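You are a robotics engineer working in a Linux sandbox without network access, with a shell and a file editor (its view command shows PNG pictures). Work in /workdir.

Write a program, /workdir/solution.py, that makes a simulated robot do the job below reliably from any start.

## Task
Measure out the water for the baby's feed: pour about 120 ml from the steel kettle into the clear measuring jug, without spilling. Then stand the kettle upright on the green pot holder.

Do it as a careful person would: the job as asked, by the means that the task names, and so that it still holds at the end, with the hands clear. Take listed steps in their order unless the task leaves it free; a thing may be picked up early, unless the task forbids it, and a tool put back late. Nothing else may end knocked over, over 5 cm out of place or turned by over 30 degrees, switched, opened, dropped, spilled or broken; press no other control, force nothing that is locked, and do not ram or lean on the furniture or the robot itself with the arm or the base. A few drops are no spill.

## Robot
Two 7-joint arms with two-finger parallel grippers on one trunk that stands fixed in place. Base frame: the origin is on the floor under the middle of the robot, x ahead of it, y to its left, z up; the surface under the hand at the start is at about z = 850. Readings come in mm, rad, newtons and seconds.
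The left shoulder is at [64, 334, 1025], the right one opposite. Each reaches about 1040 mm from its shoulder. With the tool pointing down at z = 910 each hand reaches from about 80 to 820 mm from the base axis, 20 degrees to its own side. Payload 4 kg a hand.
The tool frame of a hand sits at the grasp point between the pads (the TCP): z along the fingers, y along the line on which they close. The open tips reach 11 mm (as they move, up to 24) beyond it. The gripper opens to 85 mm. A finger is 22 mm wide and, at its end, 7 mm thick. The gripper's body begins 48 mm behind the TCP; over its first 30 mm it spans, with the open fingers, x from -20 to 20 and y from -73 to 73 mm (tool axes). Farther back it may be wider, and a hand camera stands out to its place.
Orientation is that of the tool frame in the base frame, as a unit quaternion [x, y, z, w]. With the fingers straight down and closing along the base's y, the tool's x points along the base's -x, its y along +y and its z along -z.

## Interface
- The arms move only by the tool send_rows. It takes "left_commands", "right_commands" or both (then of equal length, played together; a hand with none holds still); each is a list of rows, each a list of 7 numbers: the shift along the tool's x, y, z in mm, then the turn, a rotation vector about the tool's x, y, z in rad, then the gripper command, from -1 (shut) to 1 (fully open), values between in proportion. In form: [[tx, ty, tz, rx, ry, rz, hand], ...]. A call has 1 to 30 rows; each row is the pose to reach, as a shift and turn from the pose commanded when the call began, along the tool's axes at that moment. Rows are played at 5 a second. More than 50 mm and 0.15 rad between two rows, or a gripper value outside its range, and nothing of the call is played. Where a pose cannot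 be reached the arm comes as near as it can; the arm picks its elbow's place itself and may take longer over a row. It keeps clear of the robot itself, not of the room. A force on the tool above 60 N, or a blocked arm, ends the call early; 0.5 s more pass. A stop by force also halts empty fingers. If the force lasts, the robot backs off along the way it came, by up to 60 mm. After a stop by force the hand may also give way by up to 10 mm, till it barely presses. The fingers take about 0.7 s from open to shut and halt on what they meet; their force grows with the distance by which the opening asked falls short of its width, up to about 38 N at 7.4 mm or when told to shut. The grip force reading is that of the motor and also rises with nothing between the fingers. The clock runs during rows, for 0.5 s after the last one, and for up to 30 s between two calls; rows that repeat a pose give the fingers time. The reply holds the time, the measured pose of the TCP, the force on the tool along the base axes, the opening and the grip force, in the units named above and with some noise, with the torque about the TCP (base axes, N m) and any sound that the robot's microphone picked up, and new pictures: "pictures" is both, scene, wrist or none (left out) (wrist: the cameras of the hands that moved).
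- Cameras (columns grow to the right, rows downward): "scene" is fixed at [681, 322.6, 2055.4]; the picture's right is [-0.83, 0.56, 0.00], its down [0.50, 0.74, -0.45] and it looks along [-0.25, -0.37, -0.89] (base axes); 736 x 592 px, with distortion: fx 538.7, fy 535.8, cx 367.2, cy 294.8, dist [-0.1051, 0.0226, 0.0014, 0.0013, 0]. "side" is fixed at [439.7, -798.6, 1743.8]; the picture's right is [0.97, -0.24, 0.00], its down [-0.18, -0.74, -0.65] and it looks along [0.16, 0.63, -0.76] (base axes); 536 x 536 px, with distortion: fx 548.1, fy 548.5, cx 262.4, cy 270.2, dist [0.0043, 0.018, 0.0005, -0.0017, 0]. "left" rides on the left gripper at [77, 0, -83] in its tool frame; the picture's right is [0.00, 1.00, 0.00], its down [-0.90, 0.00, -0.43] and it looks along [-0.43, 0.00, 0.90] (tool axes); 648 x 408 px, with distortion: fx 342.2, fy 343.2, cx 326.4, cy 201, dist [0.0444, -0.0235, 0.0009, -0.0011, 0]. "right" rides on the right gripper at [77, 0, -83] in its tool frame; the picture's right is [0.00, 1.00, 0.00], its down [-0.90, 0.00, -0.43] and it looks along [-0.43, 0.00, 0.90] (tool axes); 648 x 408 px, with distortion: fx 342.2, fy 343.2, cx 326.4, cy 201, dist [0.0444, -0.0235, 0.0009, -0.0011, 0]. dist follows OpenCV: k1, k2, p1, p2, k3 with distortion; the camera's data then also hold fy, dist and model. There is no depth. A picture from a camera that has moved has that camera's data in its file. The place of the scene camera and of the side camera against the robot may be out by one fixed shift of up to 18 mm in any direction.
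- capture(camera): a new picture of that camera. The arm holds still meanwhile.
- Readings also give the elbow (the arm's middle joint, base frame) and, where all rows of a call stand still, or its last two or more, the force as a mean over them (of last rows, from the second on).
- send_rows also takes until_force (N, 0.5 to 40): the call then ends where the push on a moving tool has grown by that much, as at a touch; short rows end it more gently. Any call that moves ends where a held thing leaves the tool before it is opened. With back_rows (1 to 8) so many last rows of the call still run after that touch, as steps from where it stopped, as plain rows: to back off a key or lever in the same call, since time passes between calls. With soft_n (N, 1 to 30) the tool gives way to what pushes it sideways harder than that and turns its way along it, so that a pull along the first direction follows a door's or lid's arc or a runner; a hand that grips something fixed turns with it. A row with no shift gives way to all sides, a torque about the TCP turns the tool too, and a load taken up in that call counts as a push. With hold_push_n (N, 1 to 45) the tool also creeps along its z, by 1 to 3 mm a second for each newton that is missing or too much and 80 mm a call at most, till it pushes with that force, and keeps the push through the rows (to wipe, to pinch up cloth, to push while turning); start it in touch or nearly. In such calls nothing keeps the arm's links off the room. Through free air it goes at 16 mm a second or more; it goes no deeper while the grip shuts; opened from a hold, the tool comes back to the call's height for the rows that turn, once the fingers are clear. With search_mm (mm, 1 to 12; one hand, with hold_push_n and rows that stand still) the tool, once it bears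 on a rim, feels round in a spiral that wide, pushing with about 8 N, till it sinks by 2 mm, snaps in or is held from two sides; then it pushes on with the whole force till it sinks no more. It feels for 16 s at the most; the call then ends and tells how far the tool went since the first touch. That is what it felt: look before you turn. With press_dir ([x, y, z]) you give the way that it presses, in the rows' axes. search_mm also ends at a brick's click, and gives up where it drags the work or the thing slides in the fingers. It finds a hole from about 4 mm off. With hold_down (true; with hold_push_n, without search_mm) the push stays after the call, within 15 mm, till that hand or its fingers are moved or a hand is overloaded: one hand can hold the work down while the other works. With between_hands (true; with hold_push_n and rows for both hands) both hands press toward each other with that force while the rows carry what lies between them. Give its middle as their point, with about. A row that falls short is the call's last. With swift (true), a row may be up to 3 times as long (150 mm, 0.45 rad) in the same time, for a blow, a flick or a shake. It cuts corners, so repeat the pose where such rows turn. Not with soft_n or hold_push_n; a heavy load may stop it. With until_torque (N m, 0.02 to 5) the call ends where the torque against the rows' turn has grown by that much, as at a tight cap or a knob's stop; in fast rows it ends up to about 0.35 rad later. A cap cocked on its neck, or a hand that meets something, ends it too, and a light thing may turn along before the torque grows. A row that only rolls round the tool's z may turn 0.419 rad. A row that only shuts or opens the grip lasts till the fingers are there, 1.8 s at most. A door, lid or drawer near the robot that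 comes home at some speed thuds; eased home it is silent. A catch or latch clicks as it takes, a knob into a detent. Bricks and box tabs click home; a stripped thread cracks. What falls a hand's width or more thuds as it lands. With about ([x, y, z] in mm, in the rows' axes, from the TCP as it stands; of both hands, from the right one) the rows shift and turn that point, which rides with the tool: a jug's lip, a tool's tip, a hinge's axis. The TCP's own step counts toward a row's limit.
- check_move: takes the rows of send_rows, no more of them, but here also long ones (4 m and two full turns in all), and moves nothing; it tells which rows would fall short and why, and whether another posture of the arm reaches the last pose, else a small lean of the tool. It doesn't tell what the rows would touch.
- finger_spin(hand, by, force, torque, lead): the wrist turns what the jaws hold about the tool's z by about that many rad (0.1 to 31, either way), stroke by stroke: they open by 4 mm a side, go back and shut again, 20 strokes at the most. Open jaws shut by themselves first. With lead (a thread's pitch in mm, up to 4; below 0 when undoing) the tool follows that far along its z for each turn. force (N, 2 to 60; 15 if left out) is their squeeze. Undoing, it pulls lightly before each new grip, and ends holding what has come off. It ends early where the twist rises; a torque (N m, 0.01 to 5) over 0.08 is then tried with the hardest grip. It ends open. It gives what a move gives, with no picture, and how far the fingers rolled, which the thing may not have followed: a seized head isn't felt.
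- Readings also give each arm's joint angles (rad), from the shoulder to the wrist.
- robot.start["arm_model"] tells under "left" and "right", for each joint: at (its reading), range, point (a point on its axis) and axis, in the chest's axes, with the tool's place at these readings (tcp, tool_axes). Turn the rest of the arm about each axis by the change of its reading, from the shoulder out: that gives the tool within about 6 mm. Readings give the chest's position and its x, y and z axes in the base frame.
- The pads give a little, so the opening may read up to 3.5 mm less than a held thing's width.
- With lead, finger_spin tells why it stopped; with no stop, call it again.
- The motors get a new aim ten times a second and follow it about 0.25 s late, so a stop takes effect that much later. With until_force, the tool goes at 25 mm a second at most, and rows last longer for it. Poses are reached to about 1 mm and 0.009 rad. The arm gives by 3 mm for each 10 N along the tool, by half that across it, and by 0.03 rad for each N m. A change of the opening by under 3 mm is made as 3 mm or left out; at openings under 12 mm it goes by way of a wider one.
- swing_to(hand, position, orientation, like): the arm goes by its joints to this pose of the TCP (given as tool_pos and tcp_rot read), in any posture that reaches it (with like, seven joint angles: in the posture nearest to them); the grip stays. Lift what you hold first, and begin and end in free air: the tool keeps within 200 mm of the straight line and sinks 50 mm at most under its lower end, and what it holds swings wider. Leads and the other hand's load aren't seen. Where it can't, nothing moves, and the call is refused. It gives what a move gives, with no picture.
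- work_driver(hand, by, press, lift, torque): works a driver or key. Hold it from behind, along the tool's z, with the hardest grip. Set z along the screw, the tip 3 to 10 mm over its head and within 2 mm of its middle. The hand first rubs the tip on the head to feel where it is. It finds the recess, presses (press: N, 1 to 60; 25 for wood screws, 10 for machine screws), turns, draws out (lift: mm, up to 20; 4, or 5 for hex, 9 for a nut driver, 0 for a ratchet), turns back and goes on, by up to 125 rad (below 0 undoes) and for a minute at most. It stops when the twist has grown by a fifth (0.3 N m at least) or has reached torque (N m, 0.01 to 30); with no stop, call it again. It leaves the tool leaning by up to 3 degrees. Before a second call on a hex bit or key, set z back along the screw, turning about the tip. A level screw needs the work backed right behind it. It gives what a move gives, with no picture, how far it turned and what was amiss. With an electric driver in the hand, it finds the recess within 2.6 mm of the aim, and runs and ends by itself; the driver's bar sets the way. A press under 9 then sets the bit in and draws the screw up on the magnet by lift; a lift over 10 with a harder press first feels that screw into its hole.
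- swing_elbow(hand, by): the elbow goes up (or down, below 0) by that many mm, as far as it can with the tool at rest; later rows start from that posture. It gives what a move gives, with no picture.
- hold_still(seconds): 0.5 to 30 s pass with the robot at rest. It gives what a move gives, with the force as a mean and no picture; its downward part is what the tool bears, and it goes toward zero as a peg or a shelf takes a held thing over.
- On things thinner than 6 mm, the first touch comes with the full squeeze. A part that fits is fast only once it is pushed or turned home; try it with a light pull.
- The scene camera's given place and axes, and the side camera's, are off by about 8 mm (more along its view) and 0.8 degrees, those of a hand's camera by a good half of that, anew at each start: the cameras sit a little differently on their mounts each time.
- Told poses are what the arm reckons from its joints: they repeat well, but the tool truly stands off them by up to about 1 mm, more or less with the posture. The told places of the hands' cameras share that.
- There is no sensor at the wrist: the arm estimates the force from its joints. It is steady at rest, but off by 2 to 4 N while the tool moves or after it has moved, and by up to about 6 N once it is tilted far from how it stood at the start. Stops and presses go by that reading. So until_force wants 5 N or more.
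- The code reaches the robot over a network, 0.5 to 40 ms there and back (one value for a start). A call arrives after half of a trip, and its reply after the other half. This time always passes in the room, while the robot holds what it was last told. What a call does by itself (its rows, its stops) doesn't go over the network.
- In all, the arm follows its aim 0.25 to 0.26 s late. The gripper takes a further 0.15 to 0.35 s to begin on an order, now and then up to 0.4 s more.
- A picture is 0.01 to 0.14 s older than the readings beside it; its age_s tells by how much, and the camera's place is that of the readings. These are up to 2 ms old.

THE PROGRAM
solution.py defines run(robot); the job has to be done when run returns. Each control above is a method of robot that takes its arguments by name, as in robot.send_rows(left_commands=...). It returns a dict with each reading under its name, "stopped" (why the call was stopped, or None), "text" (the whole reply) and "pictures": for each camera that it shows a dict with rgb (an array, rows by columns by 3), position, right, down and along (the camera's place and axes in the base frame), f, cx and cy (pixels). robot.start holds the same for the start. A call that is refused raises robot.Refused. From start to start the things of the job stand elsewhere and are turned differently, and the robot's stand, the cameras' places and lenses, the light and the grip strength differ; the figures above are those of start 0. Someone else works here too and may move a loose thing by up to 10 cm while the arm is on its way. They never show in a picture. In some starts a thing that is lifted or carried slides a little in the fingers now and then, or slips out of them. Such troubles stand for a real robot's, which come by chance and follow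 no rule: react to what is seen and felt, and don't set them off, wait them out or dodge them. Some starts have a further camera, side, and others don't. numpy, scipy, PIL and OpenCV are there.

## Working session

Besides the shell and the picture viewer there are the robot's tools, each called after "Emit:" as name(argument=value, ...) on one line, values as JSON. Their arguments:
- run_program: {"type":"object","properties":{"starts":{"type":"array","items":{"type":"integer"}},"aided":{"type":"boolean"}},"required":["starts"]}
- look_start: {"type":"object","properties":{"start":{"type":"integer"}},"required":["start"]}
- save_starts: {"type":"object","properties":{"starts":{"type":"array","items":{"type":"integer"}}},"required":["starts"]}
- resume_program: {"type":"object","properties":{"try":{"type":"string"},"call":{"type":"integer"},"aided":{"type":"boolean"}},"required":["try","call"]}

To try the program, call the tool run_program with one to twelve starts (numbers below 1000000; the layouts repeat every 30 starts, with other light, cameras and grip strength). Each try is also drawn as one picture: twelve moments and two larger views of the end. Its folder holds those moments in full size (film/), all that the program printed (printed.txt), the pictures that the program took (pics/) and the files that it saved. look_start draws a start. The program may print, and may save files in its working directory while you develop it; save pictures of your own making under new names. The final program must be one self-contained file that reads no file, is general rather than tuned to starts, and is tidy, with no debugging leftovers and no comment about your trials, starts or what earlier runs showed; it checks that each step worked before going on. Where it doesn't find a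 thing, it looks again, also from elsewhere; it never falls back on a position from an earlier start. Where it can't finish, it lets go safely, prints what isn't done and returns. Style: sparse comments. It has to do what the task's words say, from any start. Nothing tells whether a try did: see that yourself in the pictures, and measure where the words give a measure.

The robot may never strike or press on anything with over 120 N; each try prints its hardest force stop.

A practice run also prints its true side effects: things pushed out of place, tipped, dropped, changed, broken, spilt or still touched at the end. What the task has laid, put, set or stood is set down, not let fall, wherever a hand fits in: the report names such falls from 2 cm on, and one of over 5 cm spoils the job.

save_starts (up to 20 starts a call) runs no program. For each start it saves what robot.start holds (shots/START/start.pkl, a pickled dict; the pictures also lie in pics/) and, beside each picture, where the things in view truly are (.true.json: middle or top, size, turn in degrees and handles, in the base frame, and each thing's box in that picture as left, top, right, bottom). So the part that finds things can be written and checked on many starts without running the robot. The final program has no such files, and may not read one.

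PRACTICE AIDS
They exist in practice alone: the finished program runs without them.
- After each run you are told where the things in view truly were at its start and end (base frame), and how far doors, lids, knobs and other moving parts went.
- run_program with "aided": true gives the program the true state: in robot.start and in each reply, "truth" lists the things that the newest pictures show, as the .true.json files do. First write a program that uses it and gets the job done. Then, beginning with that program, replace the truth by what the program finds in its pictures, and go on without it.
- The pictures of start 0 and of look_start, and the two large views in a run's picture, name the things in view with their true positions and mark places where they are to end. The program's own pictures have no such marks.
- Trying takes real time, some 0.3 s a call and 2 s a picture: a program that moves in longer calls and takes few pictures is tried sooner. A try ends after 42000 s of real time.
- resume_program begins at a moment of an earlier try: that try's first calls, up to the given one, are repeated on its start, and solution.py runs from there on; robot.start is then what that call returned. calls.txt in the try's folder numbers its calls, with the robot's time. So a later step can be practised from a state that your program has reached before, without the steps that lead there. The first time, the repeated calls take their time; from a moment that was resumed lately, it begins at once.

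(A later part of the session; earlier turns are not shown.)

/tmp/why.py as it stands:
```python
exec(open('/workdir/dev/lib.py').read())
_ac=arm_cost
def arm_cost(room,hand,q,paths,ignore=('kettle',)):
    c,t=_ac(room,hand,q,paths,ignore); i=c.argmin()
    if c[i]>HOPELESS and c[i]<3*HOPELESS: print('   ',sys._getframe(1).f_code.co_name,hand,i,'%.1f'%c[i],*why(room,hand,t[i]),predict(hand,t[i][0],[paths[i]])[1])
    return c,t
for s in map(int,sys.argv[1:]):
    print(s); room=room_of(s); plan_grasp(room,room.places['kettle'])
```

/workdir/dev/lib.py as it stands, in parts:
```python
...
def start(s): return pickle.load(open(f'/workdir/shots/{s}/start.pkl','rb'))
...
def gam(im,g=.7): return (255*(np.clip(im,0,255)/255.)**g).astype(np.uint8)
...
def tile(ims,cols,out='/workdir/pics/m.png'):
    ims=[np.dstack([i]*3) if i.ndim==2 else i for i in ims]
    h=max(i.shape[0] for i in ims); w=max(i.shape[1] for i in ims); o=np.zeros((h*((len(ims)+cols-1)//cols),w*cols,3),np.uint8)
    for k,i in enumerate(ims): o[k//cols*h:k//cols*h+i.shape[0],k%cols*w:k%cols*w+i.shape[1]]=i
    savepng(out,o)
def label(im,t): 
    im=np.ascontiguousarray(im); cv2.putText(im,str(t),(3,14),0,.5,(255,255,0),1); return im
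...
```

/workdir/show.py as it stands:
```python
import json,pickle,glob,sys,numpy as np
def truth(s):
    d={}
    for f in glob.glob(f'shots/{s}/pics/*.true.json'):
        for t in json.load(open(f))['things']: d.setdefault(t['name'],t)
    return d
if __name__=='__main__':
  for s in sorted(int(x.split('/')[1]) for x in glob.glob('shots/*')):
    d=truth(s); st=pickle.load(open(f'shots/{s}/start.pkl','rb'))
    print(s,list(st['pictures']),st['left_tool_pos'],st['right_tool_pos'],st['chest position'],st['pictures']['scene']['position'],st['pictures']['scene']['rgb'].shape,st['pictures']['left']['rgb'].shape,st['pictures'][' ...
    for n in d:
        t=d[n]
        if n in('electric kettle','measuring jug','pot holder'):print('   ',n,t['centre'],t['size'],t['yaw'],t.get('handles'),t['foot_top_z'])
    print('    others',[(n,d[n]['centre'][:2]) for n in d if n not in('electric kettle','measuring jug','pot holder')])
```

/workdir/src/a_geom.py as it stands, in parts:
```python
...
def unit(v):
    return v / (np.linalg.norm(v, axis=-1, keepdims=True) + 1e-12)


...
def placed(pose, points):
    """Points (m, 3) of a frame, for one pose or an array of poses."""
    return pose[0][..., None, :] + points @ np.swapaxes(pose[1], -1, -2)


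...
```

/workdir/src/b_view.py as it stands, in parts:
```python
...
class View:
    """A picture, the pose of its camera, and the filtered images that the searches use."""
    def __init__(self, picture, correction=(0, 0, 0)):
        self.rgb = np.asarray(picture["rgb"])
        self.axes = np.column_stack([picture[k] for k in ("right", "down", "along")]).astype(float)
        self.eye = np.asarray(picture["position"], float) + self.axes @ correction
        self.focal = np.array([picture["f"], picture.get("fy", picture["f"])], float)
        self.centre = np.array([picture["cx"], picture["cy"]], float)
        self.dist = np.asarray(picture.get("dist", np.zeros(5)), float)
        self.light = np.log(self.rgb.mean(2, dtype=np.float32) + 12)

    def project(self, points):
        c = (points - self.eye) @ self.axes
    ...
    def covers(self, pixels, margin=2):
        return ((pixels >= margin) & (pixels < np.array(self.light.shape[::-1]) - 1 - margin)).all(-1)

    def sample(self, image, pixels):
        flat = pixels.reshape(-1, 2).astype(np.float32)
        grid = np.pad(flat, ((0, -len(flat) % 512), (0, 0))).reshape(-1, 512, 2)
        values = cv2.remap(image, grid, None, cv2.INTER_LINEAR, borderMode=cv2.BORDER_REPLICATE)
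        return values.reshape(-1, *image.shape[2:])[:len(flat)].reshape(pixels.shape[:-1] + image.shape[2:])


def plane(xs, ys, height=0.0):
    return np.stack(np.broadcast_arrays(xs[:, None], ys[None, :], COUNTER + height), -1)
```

```bash
cd /workdir; python /tmp/why.py 10 13 19 22 26 27 11
```

```text
10
    plan_pour right 19 103.8 {'room2000': (-55, 16, 18)} slack [0.55 0.99 1.   0.79 0.53 1.05 0.76] q6 0.55 stride 0.13 E 1175.0 [0.03]
    plan_landing right 21 102.2 {'jug146': (-5, 14, 5), 'room100': (18, 14, 1)} slack [0.75 1.16 0.76 0.75 1.25 1.04 0.63] q6 0.74 stride 0.14 E 1237.0 [0.04]
    plan_pour right 19 103.8 {'room2000': (-55, 16, 18)} slack [0.55 0.99 1.   0.79 1.47 1.05 1.96] q6 0.55 stride 0.13 E 1175.0 [0.03]
    plan_landing right 21 102.2 {'jug146': (-5, 14, 5), 'room100': (18, 14, 1)} slack [0.75 1.16 0.76 0.75 1.35 1.04 1.74] q6 0.74 stride 0.14 E 1237.0 [0.04]
    plan_pour right 19 103.9 {'room2000': (-55, 16, 18)} slack [1.6  1.   1.13 0.74 0.48 1.1  0.74] q6 0.53 stride 0.14 E 1179.0 [0.04]
    plan_pour right 19 103.9 {'room2000': (-55, 16, 18)} slack [1.6  1.   1.13 0.74 1.48 1.1  1.96] q6 0.53 stride 0.14 E 1179.0 [0.04]
13
    plan_pour left 9 103.4 {'room2000': (-11, 17, 1)} slack [2.06 1.27 1.18 0.31 1.69 0.29 0.79] q6 0.01 stride 0.22 E 1276.0 [0.17]
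    plan_landing left 20 103.9 {'room2000': (-50, 0, 12), 'room100': (12, 20, 1)} slack [1.79 1.57 2.08 0.29 1.06 0.36 1.76] q6 1.47 stride 0.12 E 1365.0 [0.01]
    plan_pour left 8 103.6 {} slack [ 2.32  1.26  1.72  0.59  0.47 -0.12  0.06] q6 0.07 stride 0.22 E 1272.0 [0.18]
    plan_pour left 17 104.6 {'room2000': (-55, 8, 18)} slack [0.65 1.05 0.59 0.31 1.62 0.28 0.79] q6 0.92 stride 0.24 E 1198.0 [0.31]
    plan_pour left 8 108.2 {} slack [-0.94  1.25  0.78  0.53  0.41 -0.11  0.06] q6 0.06 stride 0.22 E 1271.0 [0.19]
    plan_landing left 9 110.8 {'room100': (8, 14, 1)} slack [-1.28  1.03  1.06  0.63 -0.25 -0.38  1.98] q6 1.56 stride 0.12 E 1191.0 [0.02]
    plan_pour right 8 107.2 {} slack [ 2.02  1.08  1.69 -0.04 -0.78 -0.71  1.58] q6 1.36 stride 0.32 E 1210.0 [1.09]
    plan_landing right 0 106.9 {'room100': (18, 18, 3)} slack [ 2.2   1.04  2.43  0.03 -0.66 -0.38  0.86] q6 0.65 stride 0.15 E 1192.0 [0.31]
    plan_pour right 1 103.2 {'room100': (30, 32, 20), 'room200': (-9, 32, 18)} slack [1.94 0.68 0.52 0.3  1.35 0.2  0.98] q6 0.69 stride 0.25 E 1048.0 [0.18]
    plan_pour right 23 107.2 {'room200': (2, 10, 19)} slack [ 1.79  0.84  0.54  0.03  0.65  0.62 -0.49] q6 0.39 stride 0.28 E 1114.0 [1.]
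    plan_landing right 20 105.4 {'room2000': (35, 17, 12), 'room100': (12, 15, 1), 'room200': (23, 0, 18)} slack [ 2.25  0.92  0.95  0.61  0.83  0.89 -0.31] q6 0.53 stride 0.24 E 1146.0 [0.66]
    plan_pour right 0 103.5 {'room200': (-5, 30, 19)} slack [1.85 0.85 0.59 0.15 1.22 0.43 0.97] q6 0.4 stride 0.26 E 1116.0 [0.77]
19
    plan_pour right 4 53.8 {'room200': (31, 31, 17)} slack [1.43 0.86 0.26 0.06 1.31 0.41 0.42] q6 1.02 stride 0.45 E 1123.0 [5.77]
    plan_pour right 4 53.8 {'room200': (31, 31, 17)} slack [1.43 0.86 0.26 0.06 1.05 0.41 0.92] q6 1.02 stride 0.45 E 1123.0 [5.77]
    plan_pour right 4 59.0 {} slack [0.29 0.84 1.07 0.05 1.03 0.5  0.93] q6 0.99 stride 0.36 E 1114.0 [39.55]
    plan_pour right 4 59.0 {} slack [0.29 0.84 1.07 0.05 1.4  0.5  0.43] q6 0.99 stride 0.36 E 1114.0 [39.55]
22
    entries left 34 102.3 {'room100': (-9, 8, 2)} slack [2.15 1.33 2.51 1.08 1.54 0.52 0.49] q6 1.25 stride 0.09 E 1298.0 [0.01]
    entries right 33 102.9 {'room100': (-9, 8, 2)} slack [2.35 1.37 1.19 0.2  1.43 0.88 0.99] q6 0.87 stride 0.14 E 1309.0 [0.04]
26
    entries left 37 102.3 {'room100': (-9, 8, 3)} slack [2.46 1.22 1.9  0.84 0.97 1.25 1.76] q6 0.64 stride 0.14 E 1259.0 [0.02]
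    entries right 21 102.5 {'room100': (-9, 8, 3)} slack [2.21 1.74 2.95 0.31 0.91 0.55 2.32] q6 1.0 stride 0.14 E 1401.0 [0.01]
27
    plan_pour left 11 57.1 {'room2000': (17, 13, 11)} slack [2.04 1.24 2.66 0.25 1.15 0.16 0.24] q6 0.75 stride 0.34 E 1265.0 [0.58]
    plan_landing left 13 103.6 {'room2000': (33, 0, 3), 'room100': (11, 15, 3)} slack [ 2.12  1.54  1.83  0.16  0.78 -0.    2.06] q6 0.95 stride 0.16 E 1357.0 [0.03]
    plan_pour left 11 57.1 {'room2000': (17, 13, 11)} slack [2.04 1.24 2.66 0.25 1.38 0.16 0.51] q6 0.75 stride 0.34 E 1265.0 [0.58]
    plan_landing left 13 104.4 {'room2000': (33, 0, 3), 'room100': (11, 15, 3)} slack [ 2.12  1.54  1.83  0.16  1.61 -0.   -0.15] q6 0.95 stride 0.16 E 1357.0 [0.03]
    plan_pour left 10 54.0 {} slack [2.53 1.23 2.8  0.39 1.73 0.1  0.48] q6 0.98 stride 0.26 E 1263.0 [0.18]
    plan_landing left 13 103.4 {'room100': (11, 13, 3)} slack [2.45 1.7  2.62 0.18 1.88 0.14 0.03] q6 1.35 stride 0.12 E 1394.0 [0.02]
    plan_pour left 10 54.5 {} slack [2.53 1.23 2.8  0.39 0.98 0.1  0.05] q6 0.98 stride 0.26 E 1263.0 [0.18]
    plan_pour right 13 102.8 {} slack [ 1.24  1.24  1.9   0.33  2.04 -0.08  0.24] q6 1.42 stride 0.2 E 1268.0 [0.06]
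    plan_pour right 13 102.8 {} slack [ 1.24  1.24  1.9   0.33  0.47 -0.08  0.29] q6 1.42 stride 0.2 E 1268.0 [0.06]
    plan_pour right 13 103.3 {} slack [ 0.83  1.33  1.61  0.36  2.11 -0.13  0.2 ] q6 1.32 stride 0.26 E 1298.0 [1.14]
    plan_pour right 14 104.5 {} slack [ 0.41  1.34  0.53  0.57  2.15 -0.38  0.31] q6 1.39 stride 0.21 E 1299.0 [0.05]
    plan_landing right 14 103.3 {} slack [-0.19  1.19  0.79  0.53  2.29  0.19  0.61] q6 0.76 stride 0.13 E 1247.0 [0.02]
11
    plan_pour left 9 104.4 {'room2000': (-55, 8, 17)} slack [0.98 1.   0.71 0.32 2.02 0.33 2.47] q6 0.23 stride 0.22 E 1177.0 [0.16]
    plan_landing left 12 103.8 {'room2000': (-55, 0, 17)} slack [1.21 0.85 0.86 0.51 2.49 0.55 1.94] q6 0.91 stride 0.13 E 1116.0 [0.01]
    entries right 10 102.8 {'jug146': (-25, 8, 8), 'room100': (19, 6, 2)} slack [2.54 0.89 2.26 0.59 0.95 0.44 1.47] q6 1.45 stride 0.08 E 1132.0 [0.02]
```

```bash
cd /workdir; python - <<'E'
s=open('src/b_view.py').read()
s=s.replace('''

def plane(''','''
    def contrast(self, strokes, blur):
        """Step and ridge in brightness across strokes (..., n, m, 3), each the mean along its stroke.

        The step is positive where the stroke's left side, as seen by the camera, is the lighter one.
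        """
        if blur not in self.blurred:
            self.blurred[blur] = cv2.GaussianBlur(self.light, (0, 0), blur)
        pixels = self.project(strokes)
        aside = unit(np.gradient(pixels, axis=-2))[..., ::-1] * [1, -1] * (0.6 + 1.2 * blur)
        left, middle, right = self.sample(self.blurred[blur], np.stack([pixels + aside, pixels, pixels - aside]))
        seen = self.covers(pixels)
        step, ridge = left - right, middle - (left + right) / 2 - np.abs(left - right) / 4
        return (np.tanh(step / 0.3) * seen).mean(-1), (np.tanh(ridge / 0.15) * seen).mean(-1)


def strokes_along(corners, pieces=1, m=5):
    """A polyline as strokes (n, m, 3)."""
    t = ((np.arange(pieces * m) + 0.5) / (pieces * m)).reshape(pieces, m, 1)
    corners = np.array(corners, float)
    return np.concatenate([a + t * (b - a) for a, b in zip(corners, corners[1:])])


def climb(score, guess, steps, rounds=6):
    """Pattern search for the best score, which is computed for many guesses at once."""
    moves = np.array(list(product((0, -1, 1), repeat=len(guess)))) * steps
    for _ in range(rounds):
        for _ in range(4):
            scores = score(guess + moves)
            guess = guess + moves[scores.argmax()]
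            if not scores.argmax():
                break
        moves = moves / 2
    return guess, scores.max()


def plane(''').replace("        self.light = np.log(self.rgb.mean(2, dtype=np.float32) + 12)\n","        self.light = np.log(self.rgb.mean(2, dtype=np.float32) + 12)\n        self.blurred = {}\n")
open('src/b_view.py','w').write(s)
E
cat > src/c_find.py <<'E'


def calibrate(picture, tool, gap):
    """The hand camera's true offset, along its own axes, from where the open fingers show."""
    view = View(picture)
    inner, outer = gap / 2, gap / 2 + 7
    finger = np.concatenate([strokes_along([(11, outer, -26.5), (11, outer, 11), (11, inner, 11), (11, inner, -26.5),
                                            (11, outer, -26.5)], 2),
                             strokes_along([(11, inner, 11), (-11, inner, 11), (-11, inner, -26.5)], 2)])
    strokes = placed(tool, np.concatenate([finger, finger * [1, -1, 1]]))

    def score(offsets, blur=0.8):
        return np.sqrt(np.abs(view.contrast(strokes - (offsets @ view.axes.T)[:, None, None], blur)[0])).mean(-1)

    offsets = np.array(list(product(np.arange(-14, 15, 1.0), np.arange(-14, 15, 1.0), np.arange(-16, 17, 2.0))))
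    best = offsets[np.argsort(-score(offsets, 1.5))[:10]]
    return max((climb(score, offset, np.array([0.5, 0.5, 1]), 4) for offset in best), key=lambda r: r[1])
E
cat >> dev/lib.py <<'E'
def tool_of(r,h): return np.array(r[h+'_tool_pos'],float),Rotation.from_quat(r[h+'_tcp_rot']).as_matrix()
def draw(v,pts,box=None,z=3,g=.7,col=(255,0,0),im=None):
    uv=v.project(pts).reshape(-1,2)
    if box is None:
        ok=uv[v.covers(uv,-50)]; lo=np.maximum(ok.min(0)-15,0).astype(int); hi=(ok.max(0)+15).astype(int); box=(*lo,*hi)
    c=cv2.resize(gam(v.rgb if im is None else im,g)[box[1]:box[3],box[0]:box[2]],None,fx=z,fy=z,interpolation=cv2.INTER_CUBIC)
    for p in (uv-box[:2]+.5)*z-.5: cv2.circle(c,(int(round(p[0])),int(round(p[1]))),1,col,-1)
    return c
E
cat > /tmp/v.py <<'E'
exec(open('/workdir/dev/lib.py').read())
ims=[];C=[]
for s in range(30):
    st=start(s)
    for h in OTHER:
        t=time.time();c,sc=calibrate(st['pictures'][h],tool_of(st,h),st[h+'_finger_gap']); C.append(np.r_[c,sc])
        v=View(st['pictures'][h],c); inner,outer=42.6,49.6
        f=np.concatenate([strokes_along([(11, outer, -26.5), (11, outer, 11), (11, inner, 11), (11, inner, -26.5),(11, outer, -26.5)], 2),strokes_along([(11, inner, 11), (-11, inner, 11), (-11, inner, -26.5)], 2)])
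        ims.append(label(draw(v,placed(tool_of(st,h),np.concatenate([f,f*[1,-1,1]]))[:,::2],(40,225,620,408),1.6),f'{s}{h} {c} {sc:.2f}'))
C=np.array(C); print(C.mean(0),C.std(0),time.time()-t); o=np.argsort(C[:,3]); print(C[o[:8]]); print(np.abs(C).max(0))
tile([ims[i] for i in [*o[:6],*o[-2:]]],2)
E
python /tmp/v.py
```

```text
[-0.83 -0.6   1.66  0.69] [3.15 3.23 5.26 0.04] 0.2877774238586426
[[-1.88 -5.06 11.38  0.56]
 [ 3.31  1.38  8.62  0.62]
 [-0.38 -8.75 -2.5   0.63]
 [ 1.88 -2.38 -5.25  0.63]
 [-1.38  2.44  7.38  0.64]
 [-1.75  5.81  1.62  0.64]
 [-5.75 -1.56 -6.    0.64]
 [ 4.62  4.62 -0.88  0.65]]
[ 6.44  8.75 13.62  0.78]
```

View /workdir/pics/m.png

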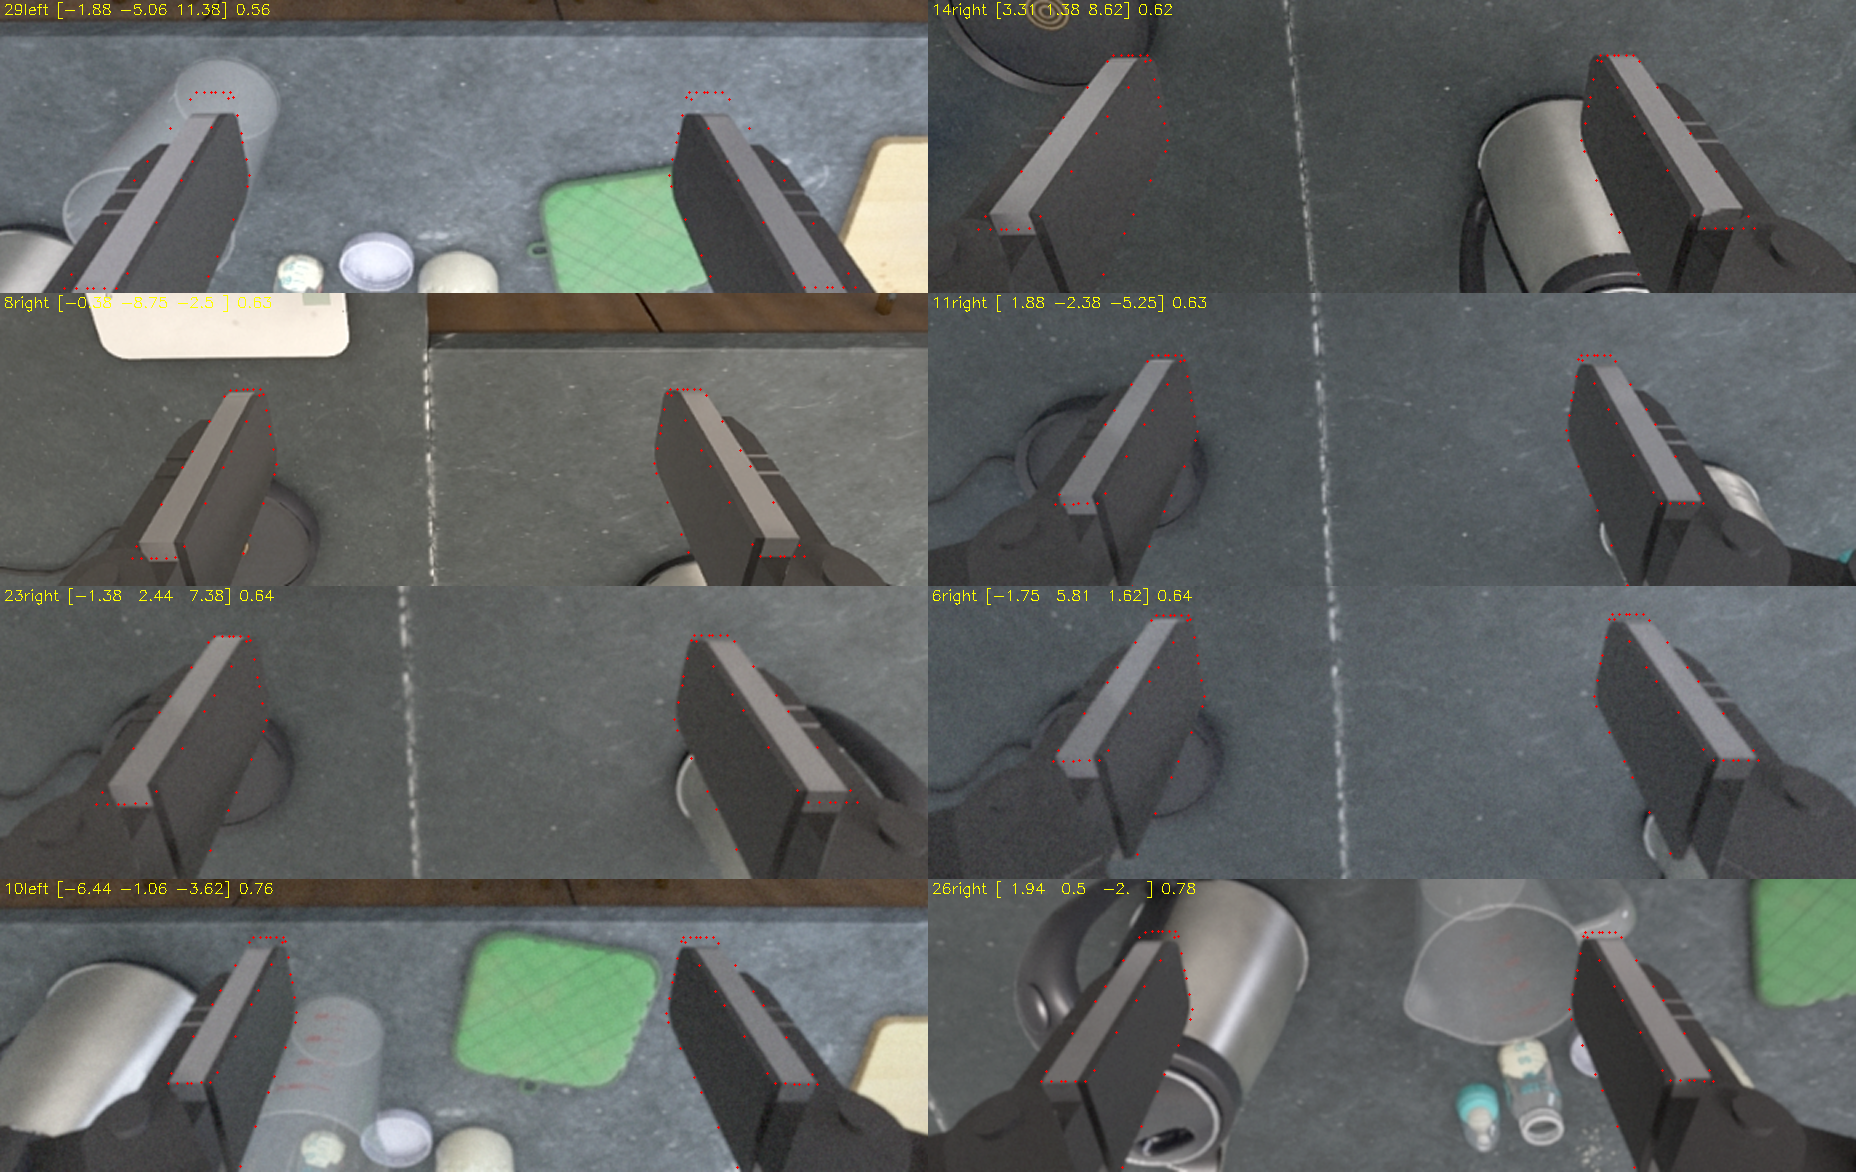

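```bash
cd /workdir; cat > /tmp/v.py <<'E'
exec(open('/workdir/dev/lib.py').read())
def model(m):
    inner,mid,outer,tip,base,hx=m
    lit=strokes_along([(hx,mid,tip),(hx,mid,base)],3); lit2=strokes_along([(hx,outer,base),(hx,outer,tip-12)],2)
    rest=np.concatenate([strokes_along([(hx,outer,tip-12),(hx,outer,tip),(hx,inner,tip),(-hx,inner,tip),(-hx,inner,base/2)],1),strokes_along([(hx,mid,base),(hx,outer,base)],1)])
    a=np.concatenate([lit,lit2,rest]); return np.concatenate([a,(a*[1,-1,1])[:,::-1]])
D=[]
for s in range(30):
    st=start(s)
    for h in OTHER: D.append((View(st['pictures'][h]),tool_of(st,h),s,h))
def sc(v,tool,S,offs,blur,raw=False):
    e=v.contrast(placed(tool,S.reshape(-1,3)).reshape(S.shape)-(offs@v.axes.T)[:,None,None],blur)[0]
    if raw: return e
    sg=np.tile([SGN]*5+[0]*5,2)
    return np.where(sg!=0,e*sg,np.abs(e)).mean(-1)
m=np.array([42.6,44,50,9.5,-26.5,11]); SGN=1
print(np.mean([sc(v,t,model(m),np.zeros((1,3)),3,True)[0] for v,t,_,_ in D],0))
SGN=np.sign(np.mean([sc(v,t,model(m),np.zeros((1,3)),3,True)[0,:3] for v,t,_,_ in D])); print(SGN)
offs=np.array(list(product(np.arange(-14, 15, 1.0), np.arange(-14, 15, 1.0), np.arange(-16, 17, 2.0))))
for it in range(4):
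    S=model(m)
    if it in(0,2,3):
        C=[]
        for v,t,_,_ in D:
            best=offs[np.argsort(-sc(v,t,S,offs,1.5))[:8]]
            c=max((climb(lambda o:sc(v,t,S,o,.8),b,np.array([.5,.5,1]),4) for b in best),key=lambda r:r[1]); C.append(np.r_[c[0],c[1]])
        C=np.array(C)
    print(it,m,C.mean(0),C.std(0))
    for rep in range(3):
      for k in range(1,6):
        ds=np.arange(-1.5,1.6,.25)
        val=[np.mean([sc(v,t,model(m+d*np.eye(6)[k]),c[None,:3],.8)[0] for (v,t,_,_),c in zip(D,C)]) for d in ds]
        m[k]+=ds[np.argmax(val)]
      C=np.array([np.r_[climb(lambda o:sc(v,t,model(m),o,.8),c[:3],np.array([.5,.5,1]),4)] for (v,t,_,_),c in zip(D,C)])
print(m,C.mean(0),C.std(0),'mean in tool axes',CAMERA_MOUNT[1]@C.mean(0)[:3])
E=np.array([sc(v,t,model(m),c[None,:3],.8,True)[0] for (v,t,_,_),c in zip(D,C)]); print(E.mean(0),'\n',np.abs(E).mean(0))
o=np.argsort(C[:,3]); ims=[]
for i in [*o[:5],o[-1]]:
    v,t,s,h=D[i]; v.eye=v.eye+v.axes@C[i,:3]
    ims.append(label(draw(v,placed(t,model(m).reshape(-1,3)),(40,225,620,408),1.6),f'{s}{h} {C[i]}'))
tile(ims,2)
E
python /tmp/v.py
```

```text
[ 0.18  0.34  0.32 -0.16 -0.12 -0.12 -0.12 -0.25 -0.42  0.26  0.2   0.23  0.18  0.13  0.19  0.2   0.06 -0.14 -0.25  0.23]
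1.0
0 [ 42.6  44.   50.    9.5 -26.5  11. ] [-0.83 -0.29  0.33  0.72] [3.15 3.01 5.38 0.03]
1 [ 42.6  44.5  49.5   9.  -26.5  11. ] [-0.81 -0.3   0.24  0.77] [3.16 3.03 5.4  0.03]
2 [ 42.6  44.5  49.5   9.  -26.5  11. ] [-0.81 -0.29  0.23  0.77] [3.16 3.03 5.4  0.03]
3 [ 42.6  44.5  49.5   9.  -26.5  11. ] [-0.81 -0.29  0.23  0.77] [3.16 3.03 5.4  0.03]
[ 42.6  44.5  49.5   9.  -26.5  11. ] [-0.81 -0.29  0.23  0.77] [3.16 3.03 5.4  0.03] mean in tool axes [ 0.17 -0.81  0.34]
[ 0.96  0.98  0.98  0.96  0.96  0.44 -0.16 -0.7  -0.81  0.76  0.92  0.98  0.97  0.97  0.98  0.74  0.22 -0.34 -0.63  0.49] 
 [0.96 0.98 0.98 0.96 0.96 0.5  0.29 0.7  0.84 0.76 0.92 0.98 0.97 0.97 0.98 0.76 0.42 0.36 0.63 0.5 ]
```

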